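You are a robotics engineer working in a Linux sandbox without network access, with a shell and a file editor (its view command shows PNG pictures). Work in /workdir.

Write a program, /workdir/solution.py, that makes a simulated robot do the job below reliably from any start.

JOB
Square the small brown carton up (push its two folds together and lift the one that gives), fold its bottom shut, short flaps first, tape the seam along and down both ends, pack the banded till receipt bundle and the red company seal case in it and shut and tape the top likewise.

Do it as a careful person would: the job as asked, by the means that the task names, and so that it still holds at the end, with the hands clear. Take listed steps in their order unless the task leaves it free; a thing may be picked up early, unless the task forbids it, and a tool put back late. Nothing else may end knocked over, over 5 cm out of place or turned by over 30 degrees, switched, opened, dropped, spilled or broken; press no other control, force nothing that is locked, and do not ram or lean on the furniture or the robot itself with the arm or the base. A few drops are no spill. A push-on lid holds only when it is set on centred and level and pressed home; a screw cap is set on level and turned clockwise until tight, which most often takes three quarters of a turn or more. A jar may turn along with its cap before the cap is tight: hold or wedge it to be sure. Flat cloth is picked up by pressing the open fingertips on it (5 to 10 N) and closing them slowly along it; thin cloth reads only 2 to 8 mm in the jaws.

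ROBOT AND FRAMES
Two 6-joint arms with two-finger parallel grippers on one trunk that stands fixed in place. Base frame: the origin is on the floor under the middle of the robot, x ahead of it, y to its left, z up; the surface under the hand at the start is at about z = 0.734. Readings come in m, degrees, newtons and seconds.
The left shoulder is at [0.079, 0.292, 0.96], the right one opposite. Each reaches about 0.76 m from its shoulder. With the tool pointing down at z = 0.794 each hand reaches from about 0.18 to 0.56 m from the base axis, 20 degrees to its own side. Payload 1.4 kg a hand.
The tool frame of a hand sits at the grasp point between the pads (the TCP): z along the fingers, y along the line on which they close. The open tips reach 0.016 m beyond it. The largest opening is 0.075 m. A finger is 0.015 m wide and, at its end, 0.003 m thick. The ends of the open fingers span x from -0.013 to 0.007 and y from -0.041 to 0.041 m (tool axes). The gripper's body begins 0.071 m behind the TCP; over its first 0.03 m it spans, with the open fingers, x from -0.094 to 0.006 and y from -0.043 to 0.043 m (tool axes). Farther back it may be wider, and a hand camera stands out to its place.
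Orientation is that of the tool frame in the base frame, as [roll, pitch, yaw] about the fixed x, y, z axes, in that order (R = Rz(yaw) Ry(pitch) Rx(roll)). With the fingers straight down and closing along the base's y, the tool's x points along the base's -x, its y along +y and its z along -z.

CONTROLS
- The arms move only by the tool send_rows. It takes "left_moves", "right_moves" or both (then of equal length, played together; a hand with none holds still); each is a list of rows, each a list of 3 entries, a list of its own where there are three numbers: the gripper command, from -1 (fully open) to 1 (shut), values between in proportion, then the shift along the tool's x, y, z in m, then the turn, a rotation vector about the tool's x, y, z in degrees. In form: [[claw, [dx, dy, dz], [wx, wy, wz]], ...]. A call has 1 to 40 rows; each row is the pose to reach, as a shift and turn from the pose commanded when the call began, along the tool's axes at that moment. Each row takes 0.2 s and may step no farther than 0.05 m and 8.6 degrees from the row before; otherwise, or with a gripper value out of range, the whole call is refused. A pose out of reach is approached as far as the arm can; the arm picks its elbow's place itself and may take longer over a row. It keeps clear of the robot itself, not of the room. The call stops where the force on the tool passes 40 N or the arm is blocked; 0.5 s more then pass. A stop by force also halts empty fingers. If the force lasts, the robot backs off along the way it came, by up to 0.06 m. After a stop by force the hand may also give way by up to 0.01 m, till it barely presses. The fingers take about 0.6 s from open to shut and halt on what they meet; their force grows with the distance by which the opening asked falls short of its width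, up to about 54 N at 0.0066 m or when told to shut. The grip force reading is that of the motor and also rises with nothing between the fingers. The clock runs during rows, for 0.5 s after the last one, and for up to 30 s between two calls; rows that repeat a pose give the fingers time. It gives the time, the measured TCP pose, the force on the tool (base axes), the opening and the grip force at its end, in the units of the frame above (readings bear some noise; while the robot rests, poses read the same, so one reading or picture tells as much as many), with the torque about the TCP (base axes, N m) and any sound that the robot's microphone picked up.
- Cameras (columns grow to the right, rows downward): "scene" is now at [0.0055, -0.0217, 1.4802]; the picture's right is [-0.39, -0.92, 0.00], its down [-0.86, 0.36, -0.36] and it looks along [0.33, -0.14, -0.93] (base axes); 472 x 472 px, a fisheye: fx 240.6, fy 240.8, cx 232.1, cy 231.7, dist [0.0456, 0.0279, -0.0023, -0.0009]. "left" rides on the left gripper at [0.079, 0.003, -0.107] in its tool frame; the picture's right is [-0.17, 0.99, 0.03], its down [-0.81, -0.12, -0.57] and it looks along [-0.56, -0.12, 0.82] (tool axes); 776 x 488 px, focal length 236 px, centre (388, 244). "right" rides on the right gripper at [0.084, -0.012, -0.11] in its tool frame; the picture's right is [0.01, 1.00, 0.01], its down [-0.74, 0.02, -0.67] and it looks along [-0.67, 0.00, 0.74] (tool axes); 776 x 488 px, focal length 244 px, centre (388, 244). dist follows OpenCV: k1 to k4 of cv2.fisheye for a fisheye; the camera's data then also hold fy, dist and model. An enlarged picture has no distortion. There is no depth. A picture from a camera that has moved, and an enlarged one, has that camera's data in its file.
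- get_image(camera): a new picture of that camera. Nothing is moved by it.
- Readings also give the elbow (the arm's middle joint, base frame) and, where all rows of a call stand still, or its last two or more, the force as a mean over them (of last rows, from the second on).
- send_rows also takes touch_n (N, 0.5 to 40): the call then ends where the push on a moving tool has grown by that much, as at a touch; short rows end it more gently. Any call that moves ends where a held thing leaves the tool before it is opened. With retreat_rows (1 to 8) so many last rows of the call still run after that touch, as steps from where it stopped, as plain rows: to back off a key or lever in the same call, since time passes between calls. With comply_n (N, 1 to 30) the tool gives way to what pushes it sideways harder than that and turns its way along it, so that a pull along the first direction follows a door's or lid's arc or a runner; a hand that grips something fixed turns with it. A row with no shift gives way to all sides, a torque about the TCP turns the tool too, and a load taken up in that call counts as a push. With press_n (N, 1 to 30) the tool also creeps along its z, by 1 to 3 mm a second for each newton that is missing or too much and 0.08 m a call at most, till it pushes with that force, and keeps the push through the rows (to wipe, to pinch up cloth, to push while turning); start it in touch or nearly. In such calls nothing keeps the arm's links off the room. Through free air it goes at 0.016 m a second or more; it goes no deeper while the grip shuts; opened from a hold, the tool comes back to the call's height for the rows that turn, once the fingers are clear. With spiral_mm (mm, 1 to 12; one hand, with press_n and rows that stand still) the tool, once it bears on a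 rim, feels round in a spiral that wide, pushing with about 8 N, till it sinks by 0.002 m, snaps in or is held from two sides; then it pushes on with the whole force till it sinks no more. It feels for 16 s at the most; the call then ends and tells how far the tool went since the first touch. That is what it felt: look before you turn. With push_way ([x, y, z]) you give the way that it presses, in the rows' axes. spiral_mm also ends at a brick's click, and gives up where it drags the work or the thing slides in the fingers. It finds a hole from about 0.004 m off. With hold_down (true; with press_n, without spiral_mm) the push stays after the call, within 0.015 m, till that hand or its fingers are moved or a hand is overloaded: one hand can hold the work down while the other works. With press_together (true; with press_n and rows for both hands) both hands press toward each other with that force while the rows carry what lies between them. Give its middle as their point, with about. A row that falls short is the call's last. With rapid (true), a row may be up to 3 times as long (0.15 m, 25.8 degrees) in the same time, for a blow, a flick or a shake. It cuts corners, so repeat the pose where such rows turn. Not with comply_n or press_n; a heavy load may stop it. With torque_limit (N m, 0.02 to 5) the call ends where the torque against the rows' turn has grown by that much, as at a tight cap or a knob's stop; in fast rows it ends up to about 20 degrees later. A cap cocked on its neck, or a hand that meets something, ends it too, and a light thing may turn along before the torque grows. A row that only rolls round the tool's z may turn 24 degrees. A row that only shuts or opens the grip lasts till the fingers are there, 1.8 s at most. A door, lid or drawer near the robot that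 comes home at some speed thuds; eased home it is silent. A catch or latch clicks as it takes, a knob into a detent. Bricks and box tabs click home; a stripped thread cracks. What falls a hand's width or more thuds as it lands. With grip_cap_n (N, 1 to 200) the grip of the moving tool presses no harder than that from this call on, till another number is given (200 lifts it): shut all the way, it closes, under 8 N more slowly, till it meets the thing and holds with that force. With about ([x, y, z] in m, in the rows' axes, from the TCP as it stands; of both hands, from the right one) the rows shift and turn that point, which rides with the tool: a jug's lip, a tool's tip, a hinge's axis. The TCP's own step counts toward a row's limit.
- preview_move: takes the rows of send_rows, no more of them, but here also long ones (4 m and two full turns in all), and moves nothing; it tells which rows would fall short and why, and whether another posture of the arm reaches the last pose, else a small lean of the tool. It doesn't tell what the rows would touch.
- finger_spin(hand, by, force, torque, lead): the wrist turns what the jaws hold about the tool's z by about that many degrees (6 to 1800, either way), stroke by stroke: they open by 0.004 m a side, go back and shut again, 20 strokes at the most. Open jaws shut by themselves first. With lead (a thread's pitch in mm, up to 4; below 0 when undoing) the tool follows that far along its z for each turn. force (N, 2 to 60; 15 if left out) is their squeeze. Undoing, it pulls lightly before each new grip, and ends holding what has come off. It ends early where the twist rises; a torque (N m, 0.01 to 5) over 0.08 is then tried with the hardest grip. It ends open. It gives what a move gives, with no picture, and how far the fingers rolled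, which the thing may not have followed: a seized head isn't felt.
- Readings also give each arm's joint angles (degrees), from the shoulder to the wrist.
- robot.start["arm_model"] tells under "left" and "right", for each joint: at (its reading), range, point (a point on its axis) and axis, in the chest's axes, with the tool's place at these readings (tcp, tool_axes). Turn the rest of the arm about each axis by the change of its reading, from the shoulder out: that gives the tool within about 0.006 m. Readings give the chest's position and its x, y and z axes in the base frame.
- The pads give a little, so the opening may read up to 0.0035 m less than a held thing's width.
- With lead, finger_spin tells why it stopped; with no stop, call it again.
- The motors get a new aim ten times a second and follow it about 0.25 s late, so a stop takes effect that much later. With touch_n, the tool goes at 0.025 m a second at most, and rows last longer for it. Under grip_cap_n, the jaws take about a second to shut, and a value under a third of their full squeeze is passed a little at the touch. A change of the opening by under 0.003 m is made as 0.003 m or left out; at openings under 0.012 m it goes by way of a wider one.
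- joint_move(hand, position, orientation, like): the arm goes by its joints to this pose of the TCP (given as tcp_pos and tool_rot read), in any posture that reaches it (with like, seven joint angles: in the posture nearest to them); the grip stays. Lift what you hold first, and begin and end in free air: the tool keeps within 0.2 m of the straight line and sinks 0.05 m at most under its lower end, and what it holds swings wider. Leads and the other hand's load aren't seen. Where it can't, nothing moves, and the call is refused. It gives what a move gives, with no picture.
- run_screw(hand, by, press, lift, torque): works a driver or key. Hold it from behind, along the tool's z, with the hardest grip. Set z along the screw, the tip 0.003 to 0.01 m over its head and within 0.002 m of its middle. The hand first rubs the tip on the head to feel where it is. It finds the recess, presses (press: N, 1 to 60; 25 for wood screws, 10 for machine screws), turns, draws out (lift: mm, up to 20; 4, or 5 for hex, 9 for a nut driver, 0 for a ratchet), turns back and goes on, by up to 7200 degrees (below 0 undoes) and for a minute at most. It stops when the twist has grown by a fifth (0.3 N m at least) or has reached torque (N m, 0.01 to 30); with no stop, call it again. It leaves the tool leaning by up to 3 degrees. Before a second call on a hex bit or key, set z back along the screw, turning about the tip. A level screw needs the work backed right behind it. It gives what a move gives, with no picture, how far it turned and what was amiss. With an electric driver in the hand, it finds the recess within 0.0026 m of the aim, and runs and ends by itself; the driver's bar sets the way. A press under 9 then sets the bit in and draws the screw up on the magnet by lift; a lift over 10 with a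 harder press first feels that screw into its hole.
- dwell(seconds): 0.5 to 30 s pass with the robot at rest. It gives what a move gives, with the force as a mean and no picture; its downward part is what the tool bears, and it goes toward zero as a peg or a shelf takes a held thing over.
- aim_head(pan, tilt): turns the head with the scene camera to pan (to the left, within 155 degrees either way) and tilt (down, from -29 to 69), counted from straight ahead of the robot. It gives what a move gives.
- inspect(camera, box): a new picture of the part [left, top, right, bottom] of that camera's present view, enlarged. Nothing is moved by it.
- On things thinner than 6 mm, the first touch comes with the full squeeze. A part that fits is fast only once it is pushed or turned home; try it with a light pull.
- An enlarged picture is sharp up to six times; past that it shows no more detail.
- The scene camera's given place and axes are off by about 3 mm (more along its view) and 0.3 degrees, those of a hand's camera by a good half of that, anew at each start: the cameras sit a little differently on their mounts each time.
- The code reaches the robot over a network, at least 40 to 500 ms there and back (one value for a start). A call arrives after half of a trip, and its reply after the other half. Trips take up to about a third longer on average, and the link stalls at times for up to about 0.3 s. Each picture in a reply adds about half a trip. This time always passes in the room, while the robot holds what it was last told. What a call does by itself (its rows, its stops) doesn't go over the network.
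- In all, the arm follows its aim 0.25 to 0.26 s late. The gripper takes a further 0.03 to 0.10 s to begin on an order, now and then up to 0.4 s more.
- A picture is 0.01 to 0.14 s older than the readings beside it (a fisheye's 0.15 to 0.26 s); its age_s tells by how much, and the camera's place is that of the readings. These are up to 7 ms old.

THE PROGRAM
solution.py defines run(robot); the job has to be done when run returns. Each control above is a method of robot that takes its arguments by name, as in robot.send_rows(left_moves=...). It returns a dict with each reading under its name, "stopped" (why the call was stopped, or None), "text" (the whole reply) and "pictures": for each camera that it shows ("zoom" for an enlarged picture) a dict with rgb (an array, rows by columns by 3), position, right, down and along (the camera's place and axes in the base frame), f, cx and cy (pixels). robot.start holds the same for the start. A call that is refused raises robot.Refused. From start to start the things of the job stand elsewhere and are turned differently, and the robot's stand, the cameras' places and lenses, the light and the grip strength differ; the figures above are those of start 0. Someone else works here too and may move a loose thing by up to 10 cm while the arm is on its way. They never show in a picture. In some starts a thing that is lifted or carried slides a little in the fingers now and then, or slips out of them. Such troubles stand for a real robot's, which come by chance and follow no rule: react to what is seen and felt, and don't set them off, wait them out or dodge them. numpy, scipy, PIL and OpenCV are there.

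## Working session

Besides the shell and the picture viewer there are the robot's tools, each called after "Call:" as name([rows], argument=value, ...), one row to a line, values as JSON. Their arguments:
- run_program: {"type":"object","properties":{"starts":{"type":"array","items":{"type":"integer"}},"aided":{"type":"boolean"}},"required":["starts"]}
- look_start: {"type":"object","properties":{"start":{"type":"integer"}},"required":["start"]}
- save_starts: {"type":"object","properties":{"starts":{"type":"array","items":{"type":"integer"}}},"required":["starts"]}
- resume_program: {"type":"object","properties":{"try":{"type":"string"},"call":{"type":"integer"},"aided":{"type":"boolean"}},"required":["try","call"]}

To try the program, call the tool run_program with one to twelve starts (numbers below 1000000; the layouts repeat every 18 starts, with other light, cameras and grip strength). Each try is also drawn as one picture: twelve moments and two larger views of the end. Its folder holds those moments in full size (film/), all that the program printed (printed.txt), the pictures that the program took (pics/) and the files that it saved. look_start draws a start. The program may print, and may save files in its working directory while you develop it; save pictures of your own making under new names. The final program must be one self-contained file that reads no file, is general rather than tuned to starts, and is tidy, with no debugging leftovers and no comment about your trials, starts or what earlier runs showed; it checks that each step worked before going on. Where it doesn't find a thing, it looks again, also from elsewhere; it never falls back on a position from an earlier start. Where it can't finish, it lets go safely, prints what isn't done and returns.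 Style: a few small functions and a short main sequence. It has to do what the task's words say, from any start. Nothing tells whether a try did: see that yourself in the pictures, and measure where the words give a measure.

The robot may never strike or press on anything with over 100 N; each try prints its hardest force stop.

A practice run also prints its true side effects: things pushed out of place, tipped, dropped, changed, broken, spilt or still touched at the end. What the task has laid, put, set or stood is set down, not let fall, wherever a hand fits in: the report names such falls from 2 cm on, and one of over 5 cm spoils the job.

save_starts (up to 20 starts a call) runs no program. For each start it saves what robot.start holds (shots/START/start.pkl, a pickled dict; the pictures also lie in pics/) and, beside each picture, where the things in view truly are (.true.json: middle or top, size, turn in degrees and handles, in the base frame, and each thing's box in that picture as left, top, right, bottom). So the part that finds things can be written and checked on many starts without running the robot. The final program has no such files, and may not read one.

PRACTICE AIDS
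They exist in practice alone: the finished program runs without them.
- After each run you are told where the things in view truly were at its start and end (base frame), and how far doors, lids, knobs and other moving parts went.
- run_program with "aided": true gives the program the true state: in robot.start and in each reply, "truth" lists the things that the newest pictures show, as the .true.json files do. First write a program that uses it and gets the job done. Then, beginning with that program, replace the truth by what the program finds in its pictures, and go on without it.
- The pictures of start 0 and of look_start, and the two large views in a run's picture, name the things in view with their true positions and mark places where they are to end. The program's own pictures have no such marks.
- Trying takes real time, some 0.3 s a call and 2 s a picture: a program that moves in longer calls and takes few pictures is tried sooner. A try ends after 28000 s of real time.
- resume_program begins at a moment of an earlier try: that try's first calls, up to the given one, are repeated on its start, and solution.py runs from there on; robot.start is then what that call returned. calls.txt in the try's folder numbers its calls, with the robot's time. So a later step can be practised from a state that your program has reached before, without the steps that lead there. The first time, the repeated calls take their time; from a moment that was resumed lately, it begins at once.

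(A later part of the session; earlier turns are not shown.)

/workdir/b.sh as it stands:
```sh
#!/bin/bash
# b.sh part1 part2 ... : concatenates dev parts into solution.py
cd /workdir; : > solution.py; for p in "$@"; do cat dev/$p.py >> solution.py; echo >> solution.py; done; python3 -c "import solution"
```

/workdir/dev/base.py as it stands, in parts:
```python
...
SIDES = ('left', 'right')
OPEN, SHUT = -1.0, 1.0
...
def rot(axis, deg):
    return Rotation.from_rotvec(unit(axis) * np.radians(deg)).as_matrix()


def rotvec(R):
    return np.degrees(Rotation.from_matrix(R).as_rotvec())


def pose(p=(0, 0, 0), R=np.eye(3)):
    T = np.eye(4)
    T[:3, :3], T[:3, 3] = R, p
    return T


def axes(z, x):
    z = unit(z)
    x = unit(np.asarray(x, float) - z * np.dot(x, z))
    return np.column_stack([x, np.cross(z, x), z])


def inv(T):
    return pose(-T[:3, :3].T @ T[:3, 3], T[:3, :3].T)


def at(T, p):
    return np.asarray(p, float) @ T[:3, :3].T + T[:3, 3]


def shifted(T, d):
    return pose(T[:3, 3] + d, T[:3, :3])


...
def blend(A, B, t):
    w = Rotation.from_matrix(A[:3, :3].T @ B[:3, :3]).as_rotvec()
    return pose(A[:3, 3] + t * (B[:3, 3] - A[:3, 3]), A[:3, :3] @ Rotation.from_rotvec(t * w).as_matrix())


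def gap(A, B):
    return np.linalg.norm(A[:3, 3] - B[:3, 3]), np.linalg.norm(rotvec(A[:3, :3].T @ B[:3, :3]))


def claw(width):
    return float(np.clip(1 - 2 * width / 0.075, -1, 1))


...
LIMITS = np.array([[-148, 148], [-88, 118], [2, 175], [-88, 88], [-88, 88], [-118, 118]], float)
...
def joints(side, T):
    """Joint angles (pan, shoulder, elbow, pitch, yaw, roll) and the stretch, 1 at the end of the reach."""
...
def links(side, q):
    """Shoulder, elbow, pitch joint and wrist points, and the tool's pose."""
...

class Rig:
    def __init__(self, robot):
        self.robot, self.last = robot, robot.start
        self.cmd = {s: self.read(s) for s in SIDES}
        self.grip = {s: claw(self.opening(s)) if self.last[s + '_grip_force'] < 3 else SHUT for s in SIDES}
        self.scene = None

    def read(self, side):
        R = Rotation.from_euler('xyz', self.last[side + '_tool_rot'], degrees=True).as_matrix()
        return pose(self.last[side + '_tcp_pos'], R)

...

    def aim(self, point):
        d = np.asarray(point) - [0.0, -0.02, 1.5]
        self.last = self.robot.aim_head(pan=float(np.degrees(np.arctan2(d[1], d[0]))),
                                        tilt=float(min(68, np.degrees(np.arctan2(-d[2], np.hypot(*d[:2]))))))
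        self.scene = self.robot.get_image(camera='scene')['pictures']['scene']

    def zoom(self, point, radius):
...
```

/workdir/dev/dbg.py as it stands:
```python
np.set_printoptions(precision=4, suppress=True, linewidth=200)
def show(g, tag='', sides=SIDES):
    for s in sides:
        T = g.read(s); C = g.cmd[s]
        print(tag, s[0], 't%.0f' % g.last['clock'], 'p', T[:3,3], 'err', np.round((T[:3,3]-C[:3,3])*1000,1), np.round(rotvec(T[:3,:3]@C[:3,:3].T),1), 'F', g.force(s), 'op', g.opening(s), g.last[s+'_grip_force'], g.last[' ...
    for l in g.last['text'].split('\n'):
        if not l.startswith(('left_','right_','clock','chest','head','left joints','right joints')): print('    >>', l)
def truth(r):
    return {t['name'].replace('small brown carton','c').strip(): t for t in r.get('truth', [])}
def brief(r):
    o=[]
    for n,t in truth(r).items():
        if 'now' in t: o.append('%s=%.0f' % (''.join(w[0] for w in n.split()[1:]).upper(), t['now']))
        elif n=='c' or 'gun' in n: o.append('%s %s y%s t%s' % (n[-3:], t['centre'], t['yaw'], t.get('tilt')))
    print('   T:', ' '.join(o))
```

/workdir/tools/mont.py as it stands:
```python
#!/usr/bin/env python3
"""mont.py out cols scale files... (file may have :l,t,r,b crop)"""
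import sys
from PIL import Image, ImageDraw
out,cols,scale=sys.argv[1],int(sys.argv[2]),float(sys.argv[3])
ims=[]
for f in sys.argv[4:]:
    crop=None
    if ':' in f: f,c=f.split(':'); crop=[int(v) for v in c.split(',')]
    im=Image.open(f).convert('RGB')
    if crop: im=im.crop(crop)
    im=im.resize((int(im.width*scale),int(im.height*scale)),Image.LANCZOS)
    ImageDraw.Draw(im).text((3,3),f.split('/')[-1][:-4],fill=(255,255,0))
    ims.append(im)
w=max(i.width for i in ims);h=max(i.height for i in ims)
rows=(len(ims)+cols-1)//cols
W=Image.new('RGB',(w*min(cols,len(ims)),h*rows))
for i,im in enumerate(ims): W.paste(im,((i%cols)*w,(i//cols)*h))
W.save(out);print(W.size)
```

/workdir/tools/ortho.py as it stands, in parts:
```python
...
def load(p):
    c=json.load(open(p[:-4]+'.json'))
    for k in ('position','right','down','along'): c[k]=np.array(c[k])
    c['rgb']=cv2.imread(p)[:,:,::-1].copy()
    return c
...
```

```bash
cd /workdir; cp /tmp/g.py tools/pnp_flat.py; cat > /tmp/h.py <<'E'
import sys,pickle,glob; sys.path+=['tools','dev']
from base import *
np.set_printoptions(precision=1,suppress=True,linewidth=200,formatter={'float':lambda x:'%5.2f'%x})
def jac(s,q):
    T=links(s,q)[1];J=np.zeros((6,6))
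    for i in range(6):
        U=links(s,q+np.eye(6)[i]*0.01)[1]
        J[:,i]=np.r_[(U[:3,3]-T[:3,3])*1000,rotvec(U[:3,:3]@T[:3,:3].T)]/0.01
    return J
def grav(s,q):
    def U(q):
        (sh,e,p,w),T=links(s,q); return 9.81*(1.3*(sh[2]+e[2])/2+0.9*(e[2]+p[2])/2+0.45*p[2]+0.35*w[2]+0.6*at(T,[-0.04,0,-0.1])[2])
    return np.array([-(U(q+np.eye(6)[i]*0.01)-U(q))/np.radians(0.01) for i in range(6)])
out=pickle.load(open('/tmp/pnp.pkl','rb'))
W=np.array([1/2,1/2,1/2,1/.35,1/.35,1/.35])
for run,res in out.items():
  for side in SIDES:
    R=[r for r in res if r[0]==side]
    for mode in (0,1,2):
        A=[];b=[]
        for s,q0,q1,T,x in R:
            J=jac(s,q1); cols=[J,np.r_[T[:3,:3],np.zeros((3,3))]]
            if mode>=1: cols.append((J*grav(s,q1))[:,1:5])
            if mode>=2: cols.append(J*np.sign(q1-q0))
            A.append(np.hstack(cols)*W[:,None]); b.append(x*W)
        A=np.vstack(A);b=np.hstack(b)
        f=least_squares(lambda k:np.r_[A@k-b,k[6:9]/1.5],np.zeros(A.shape[1]),loss='soft_l1')
        print(run[-2:],side[0],mode,f.x[:6],f.x[6:9],f.x[9:],'res',1.48*np.median(abs(f.fun[:-3].reshape(-1,6)/W),0))
E
python3 /tmp/h.py
```

```text
12 l 0 [-0.37  1.86 -3.68  4.78  2.08  3.16] [-0.62  0.88  0.96] [] res [ 3.11  3.40  4.67  0.58  0.59  0.56]
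12 l 1 [-0.47  2.47 -4.70  4.03  2.29  3.02] [-0.59  0.87  0.67] [-0.07  0.22  1.68 -0.93] res [ 2.74  2.58  4.23  0.55  0.36  0.55]
12 l 2 [-0.50  2.36 -5.54  4.02  2.21  3.01] [-1.30  0.48  0.36] [-0.05  0.41  1.50 -0.20 -0.24  0.00  0.17 -0.01 -0.17 -0.11] res [ 1.87  2.07  3.91  0.50  0.47  0.41]
12 r 0 [-1.79  0.87 -0.49  1.36  2.84 -3.60] [-1.97  1.20  3.98] [] res [ 1.83  3.90  1.61  0.36  0.49  0.35]
12 r 1 [-1.60  2.29 -1.18  0.84  2.61 -3.41] [-2.28  1.09  1.36] [-0.16  0.22 -0.69 -1.36] res [ 1.27  4.32  0.77  0.28  0.53  0.38]
12 r 2 [-1.63  1.54 -1.43  0.85  2.68 -3.53] [-2.69  1.24  1.08] [-0.07  0.30 -1.10 -1.46 -0.23 -0.22 -0.13 -0.21 -0.12 -0.09] res [ 2.01  3.57  0.93  0.38  0.43  0.13]
30 l 0 [-0.43  2.31 -3.90  4.78  2.07  3.05] [-0.32  2.49  2.19] [] res [ 3.17  4.37  5.45  0.32  0.70  0.51]
30 l 1 [-0.70  3.20 -8.24  3.97  2.41  2.68] [-0.39  3.35  1.13] [-0.10  0.98  1.61 -1.47] res [ 4.54  3.61  3.55  0.46  0.42  0.53]
30 l 2 [-0.68  2.99 -8.54  3.97  2.23  2.72] [-1.38  2.79  0.84] [-0.06  1.04  1.31 -0.25 -0.29 -0.10  0.10 -0.06 -0.03 -0.10] res [ 2.62  2.80  3.35  0.50  0.24  0.53]
30 r 0 [-1.86  0.42 -0.37  1.52  2.69 -3.56] [-0.04  4.06  6.03] [] res [ 3.57  3.44  1.49  0.37  0.89  0.48]
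30 r 1 [-1.78  1.80  0.89  1.12  2.55 -3.50] [-0.24  4.29  4.03] [-0.17 -0.22 -0.67 -1.04] res [ 3.74  3.88  1.26  0.35  0.77  0.43]
30 r 2 [-1.72  2.57  1.40  0.85  2.54 -3.50] [-0.24  4.40  2.08] [-0.26 -0.27 -1.93 -1.34 -0.21 -0.08 -0.44 -0.59 -0.11 -0.09] res [ 3.68  3.55  1.09  0.24  0.65  0.28]
```

```bash
cd /workdir
python3 - <<'E'
s=open('dev/base.py').read()
a=s.index("class Rig:"); b=s.index("    def aim(self")
s=s[:a]+'''LAG, SAG = np.array([0.45, 1.37, 0.98, 0.7, 1.0, 0.75]), np.array([0, 0.15, 0.15, 0.1, 0, 0])


class Rig:
    """Both arms. Poses are true ones: the joints' zero errors and their friction are made up for."""

    def __init__(self, robot):
        self.robot, self.last, self.scene = robot, robot.start, None
        self.zero = {s: np.zeros(6) for s in SIDES}
        self.lead = {s: np.zeros(6) for s in SIDES}
        self.sent = {s: self.reading(s) for s in SIDES}
        self.goal = dict(self.sent)
        self.grip = {s: OPEN for s in SIDES}

    def reading(self, side):
        R = Rotation.from_euler('xyz', self.last[side + '_tool_rot'], degrees=True).as_matrix()
        return pose(self.last[side + '_tcp_pos'], R)

    def where(self, side):
        return links(side, joints(side, self.reading(side))[0] + self.zero[side])[1]

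    def opening(self, side):
        return self.last[side + '_opening']

    def force(self, side):
        return np.array(self.last[side + '_force'])

    def restart(self, side):
        """Makes the commanded pose a known one again."""
        self.sent[side] = self.reading(side)
        try:
            self.last = self.robot.joint_move(hand=side, position=self.last[side + '_tcp_pos'],
                                              orientation=self.last[side + '_tool_rot'])
        except self.robot.Refused:
            pass
        self.goal[side], self.lead[side] = self.where(side), np.zeros(6)

    def row(self, side, T):
        q = joints(side, T)[0]
        self.lead[side] = np.clip(self.lead[side] + 3 * (q - joints(side, self.goal[side])[0]), -LAG, LAG)
        self.goal[side] = T
        return links(side, np.clip(q - self.zero[side] + self.lead[side] - SAG, *(LIMITS + [0.5, -0.5]).T))[1]

    def move(self, left=None, right=None, grips=None, speed=0.15, spin=30, rest=1, **options):
        """Takes one hand or both through poses; lists of equal length are played together."""
        ways = {s: list(np.reshape(w, (-1, 4, 4))) for s, w in zip(SIDES, (left, right)) if w is not None}
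        self.grip.update(grips or {})
        for s in grips or {}:
            ways.setdefault(s, [self.goal[s]])
        count = max(map(len, ways.values()))
        ways = {s: [self.goal[s]] + w + [w[-1]] * (count - len(w) + rest) for s, w in ways.items()}
        rows = []
        for i in range(count + rest):
            far, turn = np.max([gap(w[i], w[i + 1]) for w in ways.values()], 0)
            n = int(max(far / (0.2 * speed), turn / (0.2 * spin)) - 1e-6) + 1
            rows += [{s: blend(w[i], w[i + 1], (k + 1) / n) for s, w in ways.items()} for k in range(n)]
        while rows:
            aims = [{s: self.sent[s] for s in ways}]
            while rows and len(aims) < 39:
                old, new = aims[-1], {s: self.row(s, T) for s, T in rows.pop(0).items()}
                n = int(np.max([np.divide(gap(old[s], new[s]), (0.049, 8.4)) for s in ways])) + 1
                aims += [{s: blend(old[s], new[s], (k + 1) / n) for s in ways} for k in range(n)]
            steps = {s: [inv(self.sent[s]) @ aim[s] for aim in aims[1:41]] for s in ways}
            moves = {s + '_moves': [[self.grip[s], D[:3, 3].tolist(), rotvec(D[:3, :3]).tolist()] for D in steps[s]]
                     for s in ways}
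            self.last = self.reply = self.robot.send_rows(**moves, **options)
            self.sent.update(aims[:41][-1])
            trouble = self.last['stopped'] or next((t for t in self.last['text'].split('\\n') if 'short by' in t), None)
            if trouble:
                print('   !!', trouble)
                for s in ways:
                    self.restart(s)
                return trouble

    def swing(self, left=None, right=None, **options):
        """Like move, but by the joints."""
        ways = {}
        for s, w in zip(SIDES, (left, right)):
            if w is not None:
                q = [joints(s, T)[0] for T in [self.goal[s], *np.reshape(w, (-1, 4, 4))]]
                ways[s] = [links(s, a + (b - a) * t)[1] for a, b in zip(q, q[1:]) for t in np.arange(1, 9) / 8]
        return self.move(**ways, **options)

'''+s[b:]
open('dev/base.py','w').write(s)
s=open('dev/dbg.py').read()
s=s.replace("T = g.read(s); C = g.cmd[s]","T = g.where(s); C = g.goal[s]")
s+='''
def rig12(robot):
    if 'left_tcp_pos' not in robot.start: robot.start.update(robot.dwell(seconds=0.5))
    g=Rig(robot); g.zero={'left':np.array([-.4,2,-3.8,4.8,2.1,3.1]),'right':np.array([-1.8,.8,-.4,1.4,2.8,-3.6])}
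    for s in SIDES:
        g.grip[s]=claw(g.opening(s)) if g.last[s+'_grip_force']<3 else SHUT
        g.restart(s)
    return g
def tip(p,z,x):
    R=axes(z,x); return pose(np.asarray(p)-R[:,2]*0.016,R)
def look(g,p,r=0.25):
    g.zoom(np.asarray(p),r); brief(g.seen)
'''
open('dev/dbg.py','w').write(s)
E
cat > dev/e3.py <<'E'
def run(robot):
    g=rig12(robot)
    C=pose([0.396,0,0.736],rot(Z,-90)); u,v=C[:3,0],C[:3,1]
    g.aim([0.4,-0.05,0.8]); mid=at(C,[0.05,0,0.05])
    L=lambda a,h,t=50: tip(at(C,[a,0,h]),u*np.sin(np.radians(t))-Z*np.cos(np.radians(t)),-v)
    R=lambda a,h,t=45: tip(at(C,[a,0,h]),-u*np.sin(np.radians(t))-Z*np.cos(np.radians(t)),-v)
    print(joints('left',L(-0.11,0)),joints('right',R(0.27,0)),joints('right',R(0.1,0.13)))
    g.swing(left=L(-0.115,0.08),right=R(0.27,0.08),grips=dict(left=SHUT,right=SHUT)); show(g,'above')
    g.move(left=L(-0.115,0.01),right=R(0.27,0.01),speed=0.08); show(g,'near')
    g.move(left=L(-0.115,-0.002),right=R(0.27,0.001),speed=0.03); show(g,'down'); look(g,mid)
    g.move(left=L(-0.103,-0.002),right=R(0.248,0.001),speed=0.03); show(g,'push'); look(g,mid)
    def arc(a):
        r=np.interp(a,[0,40],[0.143,0.13]); a=np.radians(a); return R(0.105+r*np.cos(a),0.001+r*np.sin(a))
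    for a0,a1 in ((0,20),(20,50),(50,90)):
        g.move(right=[arc(a) for a in np.arange(a0+5,a1+1,5)],speed=0.05); show(g,'arc%d'%a1); look(g,mid)
    g.move(right=[arc(a) for a in np.arange(85,60,-5)]+[R(0.26,0.12)],speed=0.08); look(g,mid)
    robot.dwell(seconds=10); look(g,mid)
E
./b.sh base dbg e3
```

```text
(no output)
```

Call:
run_program(starts=[12], aided=true)

```text
start 12: the program ran to its end; ended at 37 s after 20 calls; force stops 0; side effects: the hand isn't clear of returns; picture: runs/008_start12/film.png
truly, at the start (base frame, m): small brown carton middle [0.396, 0.0, 0.738], turned -90.0 degrees; banded till receipt bundle middle [0.459, 0.316, 0.761], turned 58.0 degrees; small brown carton inside top [0.352, 0.0, 0.815], turned -90.0 degrees; red company seal case middle [0.366, 0.337, 0.755], turned 81.0 degrees; red tape gun middle [0.381, -0.451, 0.765], turned 17.0 degrees; small brown carton right wall middle [0.397, -0.18, 0.741], turned to 2.0 degrees (shut 90.0, open 0.0); small brown carton right bottom flap middle [0.312, -0.18, 0.741], turned to -0.0 degrees (shut 90.0, open 0.0); small brown carton right top flap middle [0.482, -0.18, 0.741], turned to -0.0 degrees (shut 90.0, open 0.0); small brown carton back wall middle [0.397, -0.15, 0.747], turned to 178.0 degrees (shut 90.0, open 0.0); small brown carton back bottom flap middle [0.308, -0.15, 0.747], turned to 0.0 degrees (shut 90.0, open 0.0); small brown carton back top flap middle [0.486, -0.149, 0.747], turned to 0.0 degrees (shut 90.0, open 0.0); outgoing goods tray middle [0.437, 0.282, 0.742], turned 104.0 degrees
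truly, at the end (base frame, m): small brown carton middle [0.398, -0.002, 0.738], turned -90.0 degrees; banded till receipt bundle middle [0.46, 0.325, 0.761], turned 57.0 degrees; small brown carton inside top [0.354, -0.002, 0.815], turned -90.0 degrees; red company seal case middle [0.367, 0.348, 0.755], turned 80.0 degrees; small brown carton left wall middle [0.398, 0.028, 0.745], turned to 2.0 degrees (shut 90.0, open 0.0); small brown carton left top flap middle [0.483, 0.028, 0.744], turned to 0.3 degrees (shut 90.0, open 0.0); small brown carton left bottom flap middle [0.313, 0.028, 0.744], turned to 0.3 degrees (shut 90.0, open 0.0); small brown carton front top flap middle [0.487, -0.002, 0.738], turned to 0.1 degrees (shut 90.0, open 0.0); small brown carton front bottom flap middle [0.309, -0.002, 0.738], turned to 0.1 degrees (shut 90.0, open 0.0); small brown carton right wall middle [0.399, -0.182, 0.741], turned to 2.0 degrees (shut 90.0, open 0.0); small brown carton back wall middle [0.398, -0.152, 0.747], turned to 178.0 degrees (shut 90.0, open 0.0); small brown carton right top flap middle [0.483, -0.182, 0.741], turned to -0.0 degrees (shut 90.0, open 0.0); small brown carton right bottom flap middle [0.314, -0.182, 0.741], turned to -0.0 degrees (shut 90.0, open 0.0); outgoing goods tray middle [0.437, 0.292, 0.742], turned 102.0 degrees; small brown carton back top flap middle [0.487, -0.152, 0.747], turned to 0.4 degrees (shut 90.0, open 0.0); small brown carton back bottom flap middle [0.31, -0.152, 0.747], turned to 0.4 degrees (shut 90.0, open 0.0)
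truly, parts that move: small brown carton right wall turns from 90 (shut) to 0 (open) degrees: 2 at the start, 2 to 2 on the way, 2 at the end; small brown carton right bottom flap turns from 90 (shut) to 0 (open) degrees: -0 at the start, -0 to -0 on the way, -0 at the end; small brown carton right top flap turns from 90 (shut) to 0 (open) degrees: -0 at the start, -0 to -0 on the way, -0 at the end; small brown carton back wall turns from 90 (shut) to 0 (open) degrees: 178 at the start, 178 to 178 on the way, 178 at the end; small brown carton back bottom flap turns from 90 (shut) to 0 (open) degrees: 0 at the start, 0 to 0.4 on the way, 0.4 at the end; small brown carton back top flap turns from 90 (shut) to 0 (open) degrees: 0 at the start, 0 to 0.4 on the way, 0.4 at the end; small brown carton left wall turns from 90 (shut) to 0 (open) degrees: 2 at the start, 2 to 2 on the way, 2 at the end; small brown carton left bottom flap turns from 90 (shut) to 0 (open) degrees: 0 at the start, 0 to 0.3 on the way, 0.3 at the end
.6842]), np.float64(0.6856375815627767)) (array([-14.5408,  53.9124,  95.0512,  45.1304,  43.1929, -20.1439]), np.float64(0.7588968948001613)) (array([ 10.6142,  30.0791, 102.3339,  37.1503,  44.0278,  14.8437]), np.float64(0.7160266179693957))
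above l t8 p [0.3953 0.1268 0.8248] err [-0.7 -0.5 -1.5] [ 0.9  0.2 -0. ] F [1.  1.  2.1] op 0.0 40.2 
above r t8 p [ 0.3954 -0.2824  0.827 ] err [-0.6 -1.1 -0.3] [-0.5  0.1  0.2] F [-0.7 -1.1  3.4] op 0.0 39.7 
near l t10 p [0.3925 0.1261 0.7535] err [-3.5 -1.1 -2.7] [ 0.4  0.9 -0. ] F [-3.3 -0.4  3.8] op 0.0 40.4 
near r t10 p [ 0.3948 -0.2815  0.756 ] err [-1.2 -0.2 -1.3] [-0.2  0.5  0. ] F [ 0.2 -1.8  2.7] op 0.0 40.2 
down l t11 p [0.396  0.1256 0.7448] err [-0.  -1.7  0.5] [0.2 0.1 0.1] F [-5.8  0.1  4.3] op 0.0 40.2 
down r t11 p [ 0.3965 -0.2819  0.7476] err [ 0.5 -0.5 -0.7] [-0.2 -0.1 -0.1] F [-2.  -1.6  3. ] op 0.0 39.8 
   T: c [0.396, 0.0, 0.738] y-90.0 t0 LW=2 RW=2 RTF=-0 LTF=0 LBF=0 BW=178 RBF=-0 BTF=0 FTF=0 FBF=0 BBF=0
push l t13 p [0.397  0.1187 0.7443] err [1.  3.4 0.1] [0.4 0.  0.4] F [0.2 3.6 2.7] op 0.0 40.3 
push r t13 p [ 0.3958 -0.2665  0.7462] err [-0.2 -7.2 -2.1] [-0.5 -0.1 -0.3] F [ 6.4 -7.9 -3.6] op 0.0 40.3 
   T: c [0.397, 0.002, 0.738] y-90.0 t0 RW=2 LW=2 BW=178 RTF=-0 LTF=0 LBF=0 RBF=-0 BTF=0 FTF=0 BBF=0 FBF=0
arc20 l t16 p [0.3972 0.1188 0.7442] err [ 1.2  3.5 -0.1] [0.4 0.1 0.5] F [0.6 4.5 3.6] op 0.0 40.4 
arc20 r t16 p [ 0.401  -0.2624  0.7886] err [  5.  -17.9  -6.4] [-2.5 -1.9 -0.4] F [  6.8 -10.5  -3.9] op 0.0 40.0 
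   T: c [0.399, 0.003, 0.75] y-89.0 t7 RW=2 LW=2 BW=178 RTF=-0 LTF=0 LBF=0 RBF=-0 BTF=0 FTF=0 FBF=0 BBF=0
arc50 l t19 p [0.3983 0.1242 0.7441] err [ 2.3  8.9 -0.2] [0.7 0.8 1.6] F [-0.2  8.1  4.6] op 0.0 40.1 
arc50 r t19 p [ 0.4102 -0.243   0.8393] err [ 14.2 -43.1  -8.6] [-7.6 -4.3 -1.7] F [  4.6 -17.3  -0.2] op 0.0 39.4 
   T: c [0.402, 0.011, 0.765] y-88.0 t15 LW=2 RW=2 BW=178 RTF=-0 LTF=0 LBF=0 RBF=-0 BTF=0 FTF=0 FBF=0 BBF=0
arc90 l t23 p [0.3974 0.1357 0.7438] err [ 1.4 20.4 -0.5] [1.3 2.9 3.3] F [ 0.  14.9  8. ] op 0.0 40.3 
arc90 r t23 p [ 0.4605 -0.207   0.8751] err [ 64.5 -90.7  -3.2] [-16.  -15.2  -8.1] F [  8.5 -27.6   8. ] op 0.0 39.6 
   T: c [0.418, 0.027, 0.775] y-79.0 t21 LW=2 RW=2 BW=178 LTF=0 RBF=-0 RTF=-0 LBF=0 FTF=0 BBF=0 BTF=0 FBF=0
   T: c [0.398, -0.002, 0.738] y-90.0 t0 LW=2 LTF=0 LBF=0 FTF=0 FBF=0 RW=2 BW=178 RTF=-0 RBF=-0 BTF=0 BBF=0
   T: c [0.398, -0.002, 0.738] y-90.0 t0 LW=2 LTF=0 LBF=0 FTF=0 FBF=0 RW=2 BW=178 RTF=-0 RBF=-0 BTF=0 BBF=0
```

```bash
cd /workdir; cat > z.sh <<'E'
#!/bin/bash
# z.sh cols scale sed-range [run-dir] : montage of the zoom pictures of the latest run
cd /workdir; d=${4:-$(ls -dt runs/*/ | head -1)}; tools/mont.py /tmp/m.png $1 $2 $(ls $d/pics/*zoom.png | sed -n "$3")
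E
chmod +x z.sh; ./z.sh 3 1 '2p;4p;5p'
```

```text
(1416, 472)
```

View /tmp/m.png

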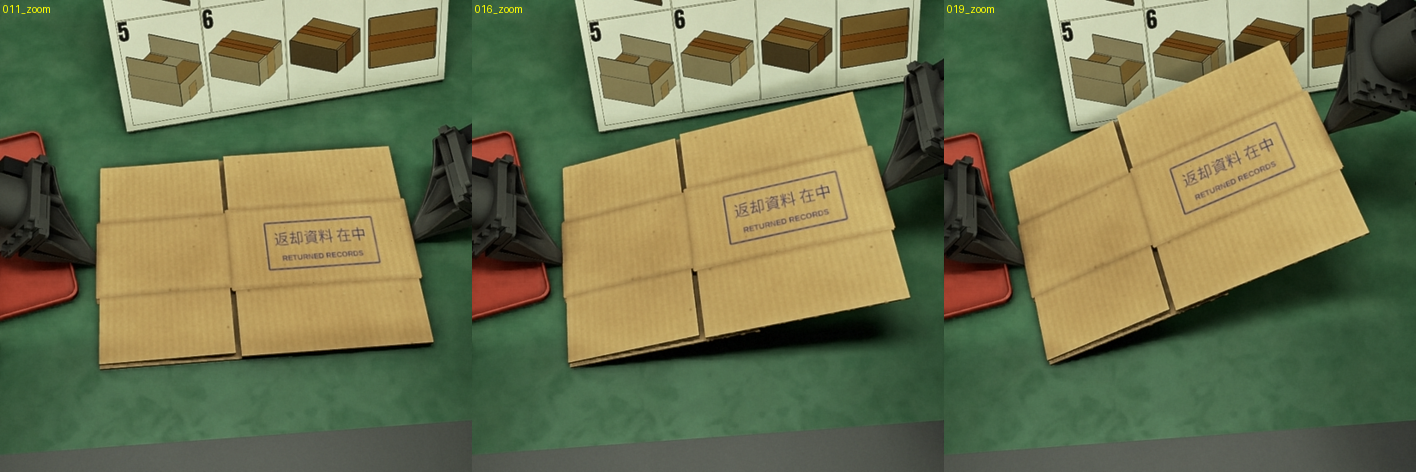

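```bash
cd /workdir; cat >> dev/dbg.py <<'E'
import pickle
LOG=[]
def rec(g,tag=''):
    for s in SIDES: LOG.append((tag,s,joints(s,g.sent[s])[0],joints(s,g.reading(s))[0],g.force(s),np.array(g.last[s+'_torque'])))
    pickle.dump(LOG,open('log.pkl','wb'))
def wall(r):
    T=truth(r)
    for n,f in (('c right wall',lambda a:a),('c left wall',lambda a:a),('c back wall',lambda a:180-a)):
        if n in T: return round(f(T[n]['now']),1)
def errs(g,sides=SIDES):
    return ' '.join('%s e%s F%s'%(s[0],np.round((g.where(s)[:3,3]-g.goal[s][:3,3])*1000).astype(int),np.round(g.force(s)).astype(int)) for s in sides)
E
cat > dev/e3.py <<'E'
def run(robot):
    g=rig12(robot)
    C=pose([0.396,0,0.736],rot(Z,-90)); u,v=C[:3,0],C[:3,1]
    g.aim([0.4,-0.05,0.8]); mid=at(C,[0.05,0,0.05])
    L=lambda a,h,t=45: tip(at(C,[a,0,h]),u*np.sin(np.radians(t))-Z*np.cos(np.radians(t)),-v)
    R=lambda a,h,t=55: tip(at(C,[a,0,h]),-u*np.sin(np.radians(t))-Z*np.cos(np.radians(t)),-v)
    g.swing(left=L(-0.115,0.08),right=R(0.27,0.08),grips=dict(left=SHUT,right=SHUT))
    look(g,mid)
    for h in (0.005,0.007,0.009,0.011,0.013):
        C[:2,3]=truth(g.last)['c']['centre'][:2]
        g.move(left=L(-0.112,0.01),right=R(0.267,0.015),speed=0.08)
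        g.move(left=L(-0.112,-0.001),right=R(0.267,h),speed=0.03)
        g.move(left=L(-0.104,-0.001),right=R(0.254,h),speed=0.02); print(h,'touch',errs(g),wall(g.last)); rec(g)
        for s in SIDES: robot.inspect(camera=s,box=[340,170,470,250])
        look(g,mid)
        g.move(left=L(-0.095,0.001),right=R(0.232,h+0.015),speed=0.03); print(h,'push',errs(g),wall(g.last)); rec(g)
        g.move(left=L(-0.09,0.003),right=R(0.22,h+0.04),speed=0.03); print(h,'lift',errs(g),wall(g.last)); rec(g)
        if wall(g.last)>5: break
        g.move(left=L(-0.104,0),right=R(0.25,h+0.004),speed=0.05)
    look(g,mid)
E
./b.sh base dbg e3
```

```text
(no output)
```

Call:
run_program(starts=[12], aided=true)

```text
start 12: the program ran to its end; ended at 36 s after 33 calls; force stops 0; side effects: returns is still touched; returns right is still touched; returns back is still touched; returns left is still touched; picture: runs/009_start12/film.png
truly, at the start (base frame, m): small brown carton middle [0.396, 0.0, 0.738], turned -90.0 degrees; banded till receipt bundle middle [0.459, 0.316, 0.761], turned 58.0 degrees; small brown carton inside top [0.352, 0.0, 0.815], turned -90.0 degrees; red company seal case middle [0.366, 0.337, 0.755], turned 81.0 degrees; red tape gun middle [0.381, -0.451, 0.765], turned 17.0 degrees; small brown carton right wall middle [0.397, -0.18, 0.741], turned to 2.0 degrees (shut 90.0, open 0.0); small brown carton right bottom flap middle [0.312, -0.18, 0.741], turned to -0.0 degrees (shut 90.0, open 0.0); small brown carton right top flap middle [0.482, -0.18, 0.741], turned to -0.0 degrees (shut 90.0, open 0.0); small brown carton back wall middle [0.397, -0.15, 0.747], turned to 178.0 degrees (shut 90.0, open 0.0); small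 brown carton back bottom flap middle [0.308, -0.15, 0.747], turned to 0.0 degrees (shut 90.0, open 0.0); small brown carton back top flap middle [0.486, -0.149, 0.747], turned to 0.0 degrees (shut 90.0, open 0.0); outgoing goods tray middle [0.437, 0.282, 0.742], turned 104.0 degrees
truly, at the end (base frame, m): small brown carton middle [0.401, 0.007, 0.738], turned -88.0 degrees; banded till receipt bundle middle [0.459, 0.316, 0.761], turned 58.0 degrees; small brown carton inside top [0.356, 0.005, 0.815], turned -88.0 degrees; red company seal case middle [0.366, 0.337, 0.755], turned 81.0 degrees; small brown carton left wall middle [0.4, 0.039, 0.76], turned to 13.6 degrees (shut 90.0, open 0.0); small brown carton right wall middle [0.405, -0.172, 0.756], turned to 13.6 degrees (shut 90.0, open 0.0); small brown carton left top flap middle [0.485, 0.041, 0.76], turned to 0.0 degrees (shut 90.0, open 0.0); small brown carton back wall middle [0.405, -0.139, 0.777], turned to 166.4 degrees (shut 90.0, open 0.0); small brown carton left bottom flap middle [0.315, 0.037, 0.76], turned to 0.0 degrees (shut 90.0, open 0.0); small brown carton right bottom flap middle [0.321, -0.174, 0.756], turned to -0.1 degrees (shut 90.0, open 0.0); small brown carton front top flap middle [0.489, 0.009, 0.738], turned to 0.0 degrees (shut 90.0, open 0.0); small brown carton back top flap middle [0.493, -0.137, 0.777], turned to 0.0 degrees (shut 90.0, open 0.0); small brown carton back bottom flap middle [0.316, -0.142, 0.777], turned to 0.0 degrees (shut 90.0, open 0.0); small brown carton front bottom flap middle [0.312, 0.004, 0.738], turned to 0.1 degrees (shut 90.0, open 0.0); outgoing goods tray middle [0.437, 0.282, 0.742], turned 104.0 degrees; red tape gun middle [0.381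, -0.451, 0.765], turned 17.0 degrees
truly, parts that move: small brown carton right wall turns from 90 (shut) to 0 (open) degrees: 2 at the start, 2 to 13.6 on the way, 13.6 at the end; small brown carton right bottom flap turns from 90 (shut) to 0 (open) degrees: -0 at the start, -0.1 to -0 on the way, -0.1 at the end; small brown carton right top flap turns from 90 (shut) to 0 (open) degrees: -0 at the start, -0.1 to -0 on the way, -0.1 at the end; small brown carton back wall turns from 90 (shut) to 0 (open) degrees: 178 at the start, 166.4 to 178 on the way, 166.4 at the end; small brown carton back bottom flap turns from 90 (shut) to 0 (open) degrees: 0 at the start, 0 to 0 on the way, 0 at the end; small brown carton back top flap turns from 90 (shut) to 0 (open) degrees: 0 at the start, 0 to 0 on the way, 0 at the end; small brown carton left wall turns from 90 (shut) to 0 (open) degrees: 2 at the start, 2 to 13.6 on the way, 13.6 at the end; small brown carton left bottom flap turns from 90 (shut) to 0 (open) degrees: 0 at the start, 0 to 0 on the way, 0 at the end
   T: c [0.396, 0.0, 0.738] y-90.0 t0 LW=2 RW=2 LBF=0 LTF=0 BW=178 RTF=-0 RBF=-0 gun [0.381, -0.451, 0.765] y17.0 t0 BTF=0 FBF=0 FTF=0 BBF=0
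0.005 touch l e[0 2 0] F[-1  2  3] r e[-1 -3 -5] F[ 7 -6 -5] 2.0
   T: c [0.397, 0.001, 0.738] y-90.0 t0 LW=2 RW=2 BW=178 RTF=-0 LBF=0 LTF=0 RBF=-0 BTF=0 FBF=0 FTF=0 BBF=0
0.005 push l e[ 0 10 -2] F[0 8 4] r e[  7 -22 -11] F[  6 -14  -4] 2.0
0.005 lift l e[ 0 15 -4] F[ 1 11  2] r e[ 11 -30 -12] F[  7 -15  -4] 2.0
0.007 touch l e[2 2 0] F[-2  3  3] r e[-2 -3 -6] F[ 6 -6 -6] 2.0
   T: c [0.398, 0.003, 0.738] y-89.0 t0 LW=2 RW=2 BW=178 LTF=0 RTF=-0 RBF=-0 LBF=0 FTF=0 BTF=0 BBF=0 FBF=0
0.007 push l e[ 2 10 -2] F[-2  9  2] r e[  5 -23 -12] F[  7 -14  -5] 2.0
0.007 lift l e[ 2 16 -3] F[-1  9  1] r e[ 11 -30 -11] F[  7 -16  -4] 2.0
0.009 touch l e[3 2 1] F[-4  2  3] r e[-2 -4 -4] F[ 5 -6 -4] 2.0
   T: c [0.398, 0.005, 0.738] y-89.0 t0 LW=2 RW=2 LTF=0 BW=178 RBF=-0 RTF=-0 LBF=0 FTF=0 BBF=0 BTF=0 FBF=0
0.009 push l e[ 6 11 -2] F[0 7 2] r e[  6 -22  -9] F[  7 -12  -5] 2.2
0.009 lift l e[ 6 15 -3] F[ 4 10  1] r e[  9 -28 -12] F[  6 -15  -4] 13.6
   T: c [0.401, 0.007, 0.738] y-88.0 t0 LW=14 RW=14 LTF=0 BW=166 RTF=-0 LBF=0 RBF=-0 FTF=0 BTF=0 BBF=0 FBF=0
```

```bash
cd /workdir; cat > /tmp/k.py <<'E'
import sys,pickle,glob; sys.path+=['tools','dev']
from base import *
np.set_printoptions(precision=1,suppress=True,linewidth=200,formatter={'float':lambda x:'%5.2f'%x})
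def jac(s,q):
    T=links(s,q)[1];J=np.zeros((6,6))
    for i in range(6):
        U=links(s,q+np.eye(6)[i]*0.01)[1]
        J[:,i]=np.r_[(U[:3,3]-T[:3,3]),np.radians(rotvec(U[:3,:3]@T[:3,:3].T))]/np.radians(0.01)
    return J
D=[l[1:] for l in pickle.load(open('runs/009_start12/log.pkl','rb'))]
for s,qc,q,F,M in D[:6]: print(s[0],q-qc,F,M,jac(s,q).T@np.r_[F,M])
for s,q0,q1,rs in pickle.load(open('runs/007_start12/log.pkl','rb')): D.append((s,q1,joints(s,rs[-1]['T'])[0],rs[-1]['F'],rs[-1]['M']))
A=np.array([np.linalg.inv(jac(s,q).T)*np.radians(q-qc) for s,qc,q,F,M in D]); b=np.array([np.r_[F,M] for s,qc,q,F,M in D])
k=np.linalg.lstsq(A[:,:3].reshape(-1,6),b[:,:3].ravel(),rcond=None)[0]; print(k,(A@k-b).std(0),b.std(0))
E
python3 /tmp/k.py
cat > dev/e3.py <<'E'
def run(robot):
    g=rig12(robot)
    C=pose([0.401,0.007,0.736],rot(Z,-88)); u,v=C[:3,0],C[:3,1]
    mid=at(C,[0.0,0,0.08])
    L=lambda a,h,t=45: tip(at(C,[a,0,h]),u*np.sin(np.radians(t))-Z*np.cos(np.radians(t)),-v)
    R=lambda a,h,t=55: tip(at(C,[a,0,h]),-u*np.sin(np.radians(t))-Z*np.cos(np.radians(t)),-v)
    look(g,mid)
    def arc(a):
        r=np.interp(a,[15,50],[0.148,0.135]); a=np.radians(a); return R(0.105+r*np.cos(a),0.003+r*np.sin(a))
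    a0=15
    for a1 in (40,90,105,120):
        g.move(left=L(-0.103,0.001,45 if a1<100 else 58),right=[arc(a) for a in np.arange(a0+5,a1+1,5)],speed=0.06); print('arc',a1,errs(g),wall(g.last)); rec(g)
        if a1>40:
            look(g,mid)
            g.move(right=[arc(a) for a in np.arange(a1-5,39,-5)],speed=0.1); print('back',errs(g),wall(g.last))
            print(wall(robot.dwell(seconds=10)))
        a0=40
    look(g,mid)
E
./b.sh base dbg e3
```

```text
l [ 0.73 -1.36  0.05  0.71  0.32  0.80] [-0.90  2.30  2.90] [-0.02  0.02 -0.06] [ 0.54 -0.71  0.08  0.25 -0.21  0.00]
r [-0.82  2.07 -0.88  0.28 -1.49 -0.88] [ 6.60 -6.50 -5.10] [-0.04  0.01  0.09] [-2.33 -0.21 -2.45 -1.89 -0.91 -0.40]
l [ 1.89 -0.31  0.08  1.59 -0.09  0.94] [ 0.00  8.50  3.80] [-0.04 -0.08 -0.09] [ 2.74 -1.09 -0.10  0.18  0.33  0.25]
r [-2.64  1.75 -1.29 -1.34 -4.26 -2.26] [ 6.00 -13.50 -4.20] [ 0.21 -0.04  0.04] [-4.83 -0.53 -2.78 -1.95 -1.51 -0.60]
l [ 2.50  0.66  0.09  2.19 -0.14  1.20] [ 0.90 11.20  1.80] [-0.06 -0.16 -0.12] [ 3.78 -0.58 -0.05  0.02  0.88  0.48]
r [-3.56  1.21 -1.28 -3.33 -5.50 -2.69] [ 7.10 -15.00 -3.90] [ 0.16 -0.14  0.05] [-5.47 -0.72 -3.23 -2.27 -1.72 -0.72]
[71.46 47.28 34.31  1.36  1.80  8.48] [ 1.93  1.29  1.30  1.18  1.42  0.79] [ 6.80  6.68  2.73  0.11  0.09  0.08]
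```

Call:
resume_program(try="009_start12", call=33, aided=true)

```text
start 12: the program ran to its end; ended at 95 s after 18 calls; force stops 0; side effects: returns right is still touched; returns back is still touched; returns left is still touched; picture: runs/010_start12/film.png
truly, at the start (base frame, m): small brown carton middle [0.396, 0.0, 0.738], turned -90.0 degrees; banded till receipt bundle middle [0.459, 0.316, 0.761], turned 58.0 degrees; small brown carton inside top [0.352, 0.0, 0.815], turned -90.0 degrees; red company seal case middle [0.366, 0.337, 0.755], turned 81.0 degrees; red tape gun middle [0.381, -0.451, 0.765], turned 17.0 degrees; small brown carton right wall middle [0.397, -0.18, 0.741], turned to 2.0 degrees (shut 90.0, open 0.0); small brown carton right bottom flap middle [0.312, -0.18, 0.741], turned to -0.0 degrees (shut 90.0, open 0.0); small brown carton right top flap middle [0.482, -0.18, 0.741], turned to -0.0 degrees (shut 90.0, open 0.0); small brown carton back wall middle [0.397, -0.15, 0.747], turned to 178.0 degrees (shut 90.0, open 0.0); small brown carton back bottom flap middle [0.308, -0.15, 0.747], turned to 0.0 degrees (shut 90.0, open 0.0); small brown carton back top flap middle [0.486, -0.149, 0.747], turned to 0.0 degrees (shut 90.0, open 0.0); outgoing goods tray middle [0.437, 0.282, 0.742], turned 104.0 degrees
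truly, at the end (base frame, m): small brown carton middle [0.399, 0.008, 0.738], turned -87.0 degrees; banded till receipt bundle middle [0.459, 0.318, 0.761], turned 58.0 degrees; small brown carton inside top [0.354, 0.006, 0.815], turned -87.0 degrees; red company seal case middle [0.366, 0.339, 0.755], turned 81.0 degrees; small brown carton left wall middle [0.396, 0.06, 0.793], turned to 43.4 degrees (shut 90.0, open 0.0); small brown carton right wall middle [0.406, -0.153, 0.79], turned to 43.4 degrees (shut 90.0, open 0.0); small brown carton left top flap middle [0.481, 0.063, 0.793], turned to 0.0 degrees (shut 90.0, open 0.0); small brown carton right top flap middle [0.491, -0.149, 0.79], turned to -0.1 degrees (shut 90.0, open 0.0); small brown carton back wall middle [0.404, -0.101, 0.845], turned to 136.7 degrees (shut 90.0, open 0.0); small brown carton left bottom flap middle [0.312, 0.056, 0.793], turned to 0.0 degrees (shut 90.0, open 0.0); small brown carton right bottom flap middle [0.321, -0.157, 0.79], turned to -0.1 degrees (shut 90.0, open 0.0); small brown carton back top flap middle [0.492, -0.097, 0.845], turned to 0.0 degrees (shut 90.0, open 0.0); small brown carton front top flap middle [0.487, 0.012, 0.738], turned to 0.1 degrees (shut 90.0, open 0.0); small brown carton front bottom flap middle [0.31, 0.004, 0.738], turned to 0.1 degrees (shut 90.0, open 0.0); small brown carton back bottom flap middle [0.315, -0.105, 0.845], turned to 0.0 degrees (shut 90.0, open 0.0); outgoing goods tray middle [0.437, 0.283, 0.742], turned 103.0 degrees
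truly, parts that move: small brown carton right wall turns from 90 (shut) to 0 (open) degrees: 2 at the start, 2 to 121.4 on the way, 43.4 at the end; small brown carton right bottom flap turns from 90 (shut) to 0 (open) degrees: -0 at the start, -0.1 to -0 on the way, -0.1 at the end; small brown carton right top flap turns from 90 (shut) to 0 (open) degrees: -0 at the start, -0.1 to -0 on the way, -0.1 at the end; small brown carton back wall turns from 90 (shut) to 0 (open) degrees: 178 at the start, 58.6 to 178 on the way, 136.7 at the end; small brown carton back bottom flap turns from 90 (shut) to 0 (open) degrees: 0 at the start, 0 to 0 on the way, 0 at the end; small brown carton back top flap turns from 90 (shut) to 0 (open) degrees: 0 at the start, 0 to 0 on the way, 0 at the end; small brown carton left wall turns from 90 (shut) to 0 (open) degrees: 2 at the start, 2 to 121.4 on the way, 43.4 at the end; small brown carton left bottom flap turns from 90 (shut) to 0 (open) degrees: 0 at the start, 0 to 0 on the way, 0 at the end
   T: c [0.401, 0.011, 0.742] y-88.0 t2 LW=7 RW=7 LTF=0 BW=173 RTF=-0 RBF=-0 LBF=0 FTF=0 BTF=0 BBF=0 FBF=0
arc 40 l e[ 3  7 -1] F[6 6 0] r e[ 10 -26  -5] F[  7 -15   0] 14.0
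arc 90 l e[ 3  7 -1] F[ 6  4 -4] r e[ 2  0 15] F[ 8 -4  3] 90.4
   T: c [0.4, 0.011, 0.74] y-88.0 t1 LW=90 RW=90 LTF=0 LBF=0 RTF=-0 BW=90 RBF=-0 FTF=0 BTF=0 BBF=0 FBF=0
back l e[ 1  5 -2] F[ 5  4 -3] r e[ 3 -6  7] F[-7  0  4] 41.9
41.6
arc 105 l e[ 0  6 -1] F[-1  1  6] r e[ 1  3 15] F[ 4 -2  3] 106.7
   T: c [0.399, 0.01, 0.742] y-87.0 t2 LW=107 RW=107 LTF=0 LBF=0 RTF=-0 BW=73 RBF=-0 FTF=0 BTF=0 BBF=0 FBF=0
back l e[ 0  6 -1] F[-3  2  5] r e[ 2 -5  9] F[-7  1  4] 44.1
43.7
arc 120 l e[ 0  6 -1] F[-3  2  4] r e[-1  5 15] F[ 1 -1  5] 121.3
   T: c [0.399, 0.009, 0.742] y-87.0 t2 LW=121 RW=121 LTF=0 LBF=0 RTF=-0 RBF=-0 BW=59 FTF=0 BTF=0 BBF=0 FBF=0
back l e[ 0  5 -1] F[-2  2  5] r e[ 3 -5 10] F[-8  0  7] 43.7
43.4
   T: c [0.399, 0.008, 0.738] y-87.0 t0 LW=43 RW=43 LTF=0 RTF=-0 BW=137 LBF=0 RBF=-0 BTF=0 FTF=0 FBF=0 BBF=0
```

```bash
cd /workdir; ./z.sh 4 0.85 '2,5p'; tail -22 runs/010_start12/calls.txt | head -8
```

```text
(1604, 401)
30 32.6 s inspect
31 34.4 s send_rows
32 36.2 s send_rows
33 36.2 s inspect
34 37.1 s joint_move
35 37.9 s joint_move
36 38.0 s get_image
37 38.1 s inspect
```

View /tmp/m.png

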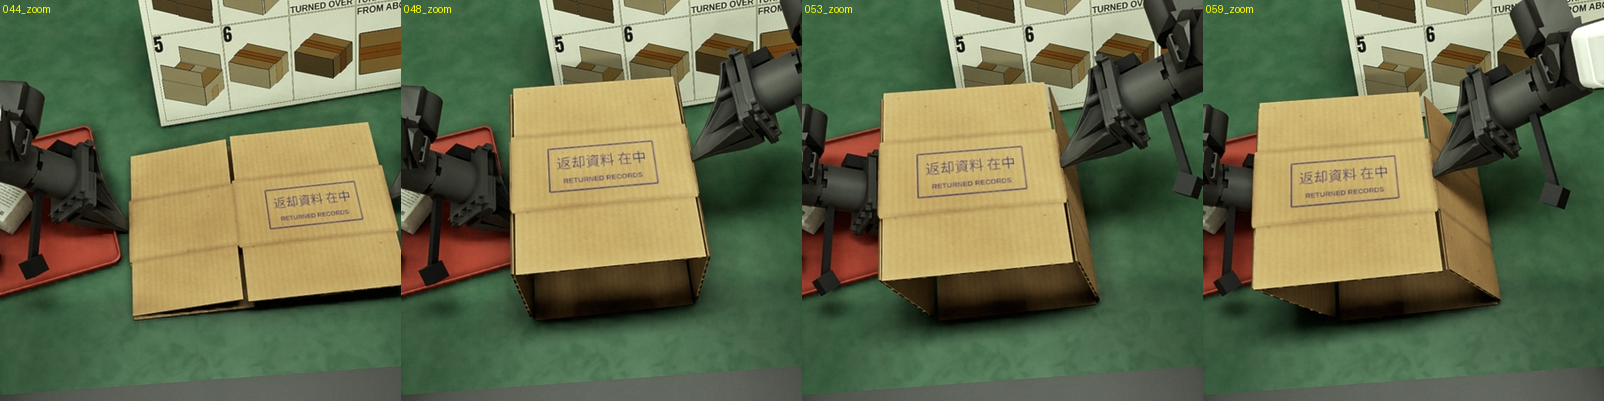

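```bash
cd /workdir; cat > dev/e3.py <<'E'
def run(robot):
    g=rig12(robot)
    C=pose([0.400,0.010,0.736],rot(Z,-88)); u,v=C[:3,0],C[:3,1]
    mid=at(C,[0.0,0,0.08])
    L=lambda a,h,t=45: tip(at(C,[a,0,h]),u*np.sin(np.radians(t))-Z*np.cos(np.radians(t)),-v)
    R=lambda a,h,t=55,b=0: tip(at(C,[a,b,h]),-u*np.sin(np.radians(t))-Z*np.cos(np.radians(t)),-v)
    look(g,mid)
    g.move(right=R(0.25,0.16)); print('free',wall(g.last),wall(robot.dwell(seconds=10)))
    def arc(a):
        r=0.125; a=np.radians(a); return R(0.105+r*np.cos(a),0.003+r*np.sin(a))
    for a1 in (105,120,130):
        a0=wall(g.last)-10
        g.move(right=[shifted(arc(a0),u*0.05),arc(a0)])
        g.move(left=L(-0.106,0.003,55),right=[arc(a) for a in np.linspace(a0,a1,10)],speed=0.06); print('arc',a1,errs(g),wall(g.last)); rec(g)
        robot.dwell(seconds=3)
        g.move(right=R(0.25,0.125),speed=0.1); print('free',wall(g.last),wall(robot.dwell(seconds=10)),wall(robot.dwell(seconds=30)))
        if wall(g.last)>88: break
    look(g,mid)
E
./b.sh base dbg e3
```

```text
(no output)
```

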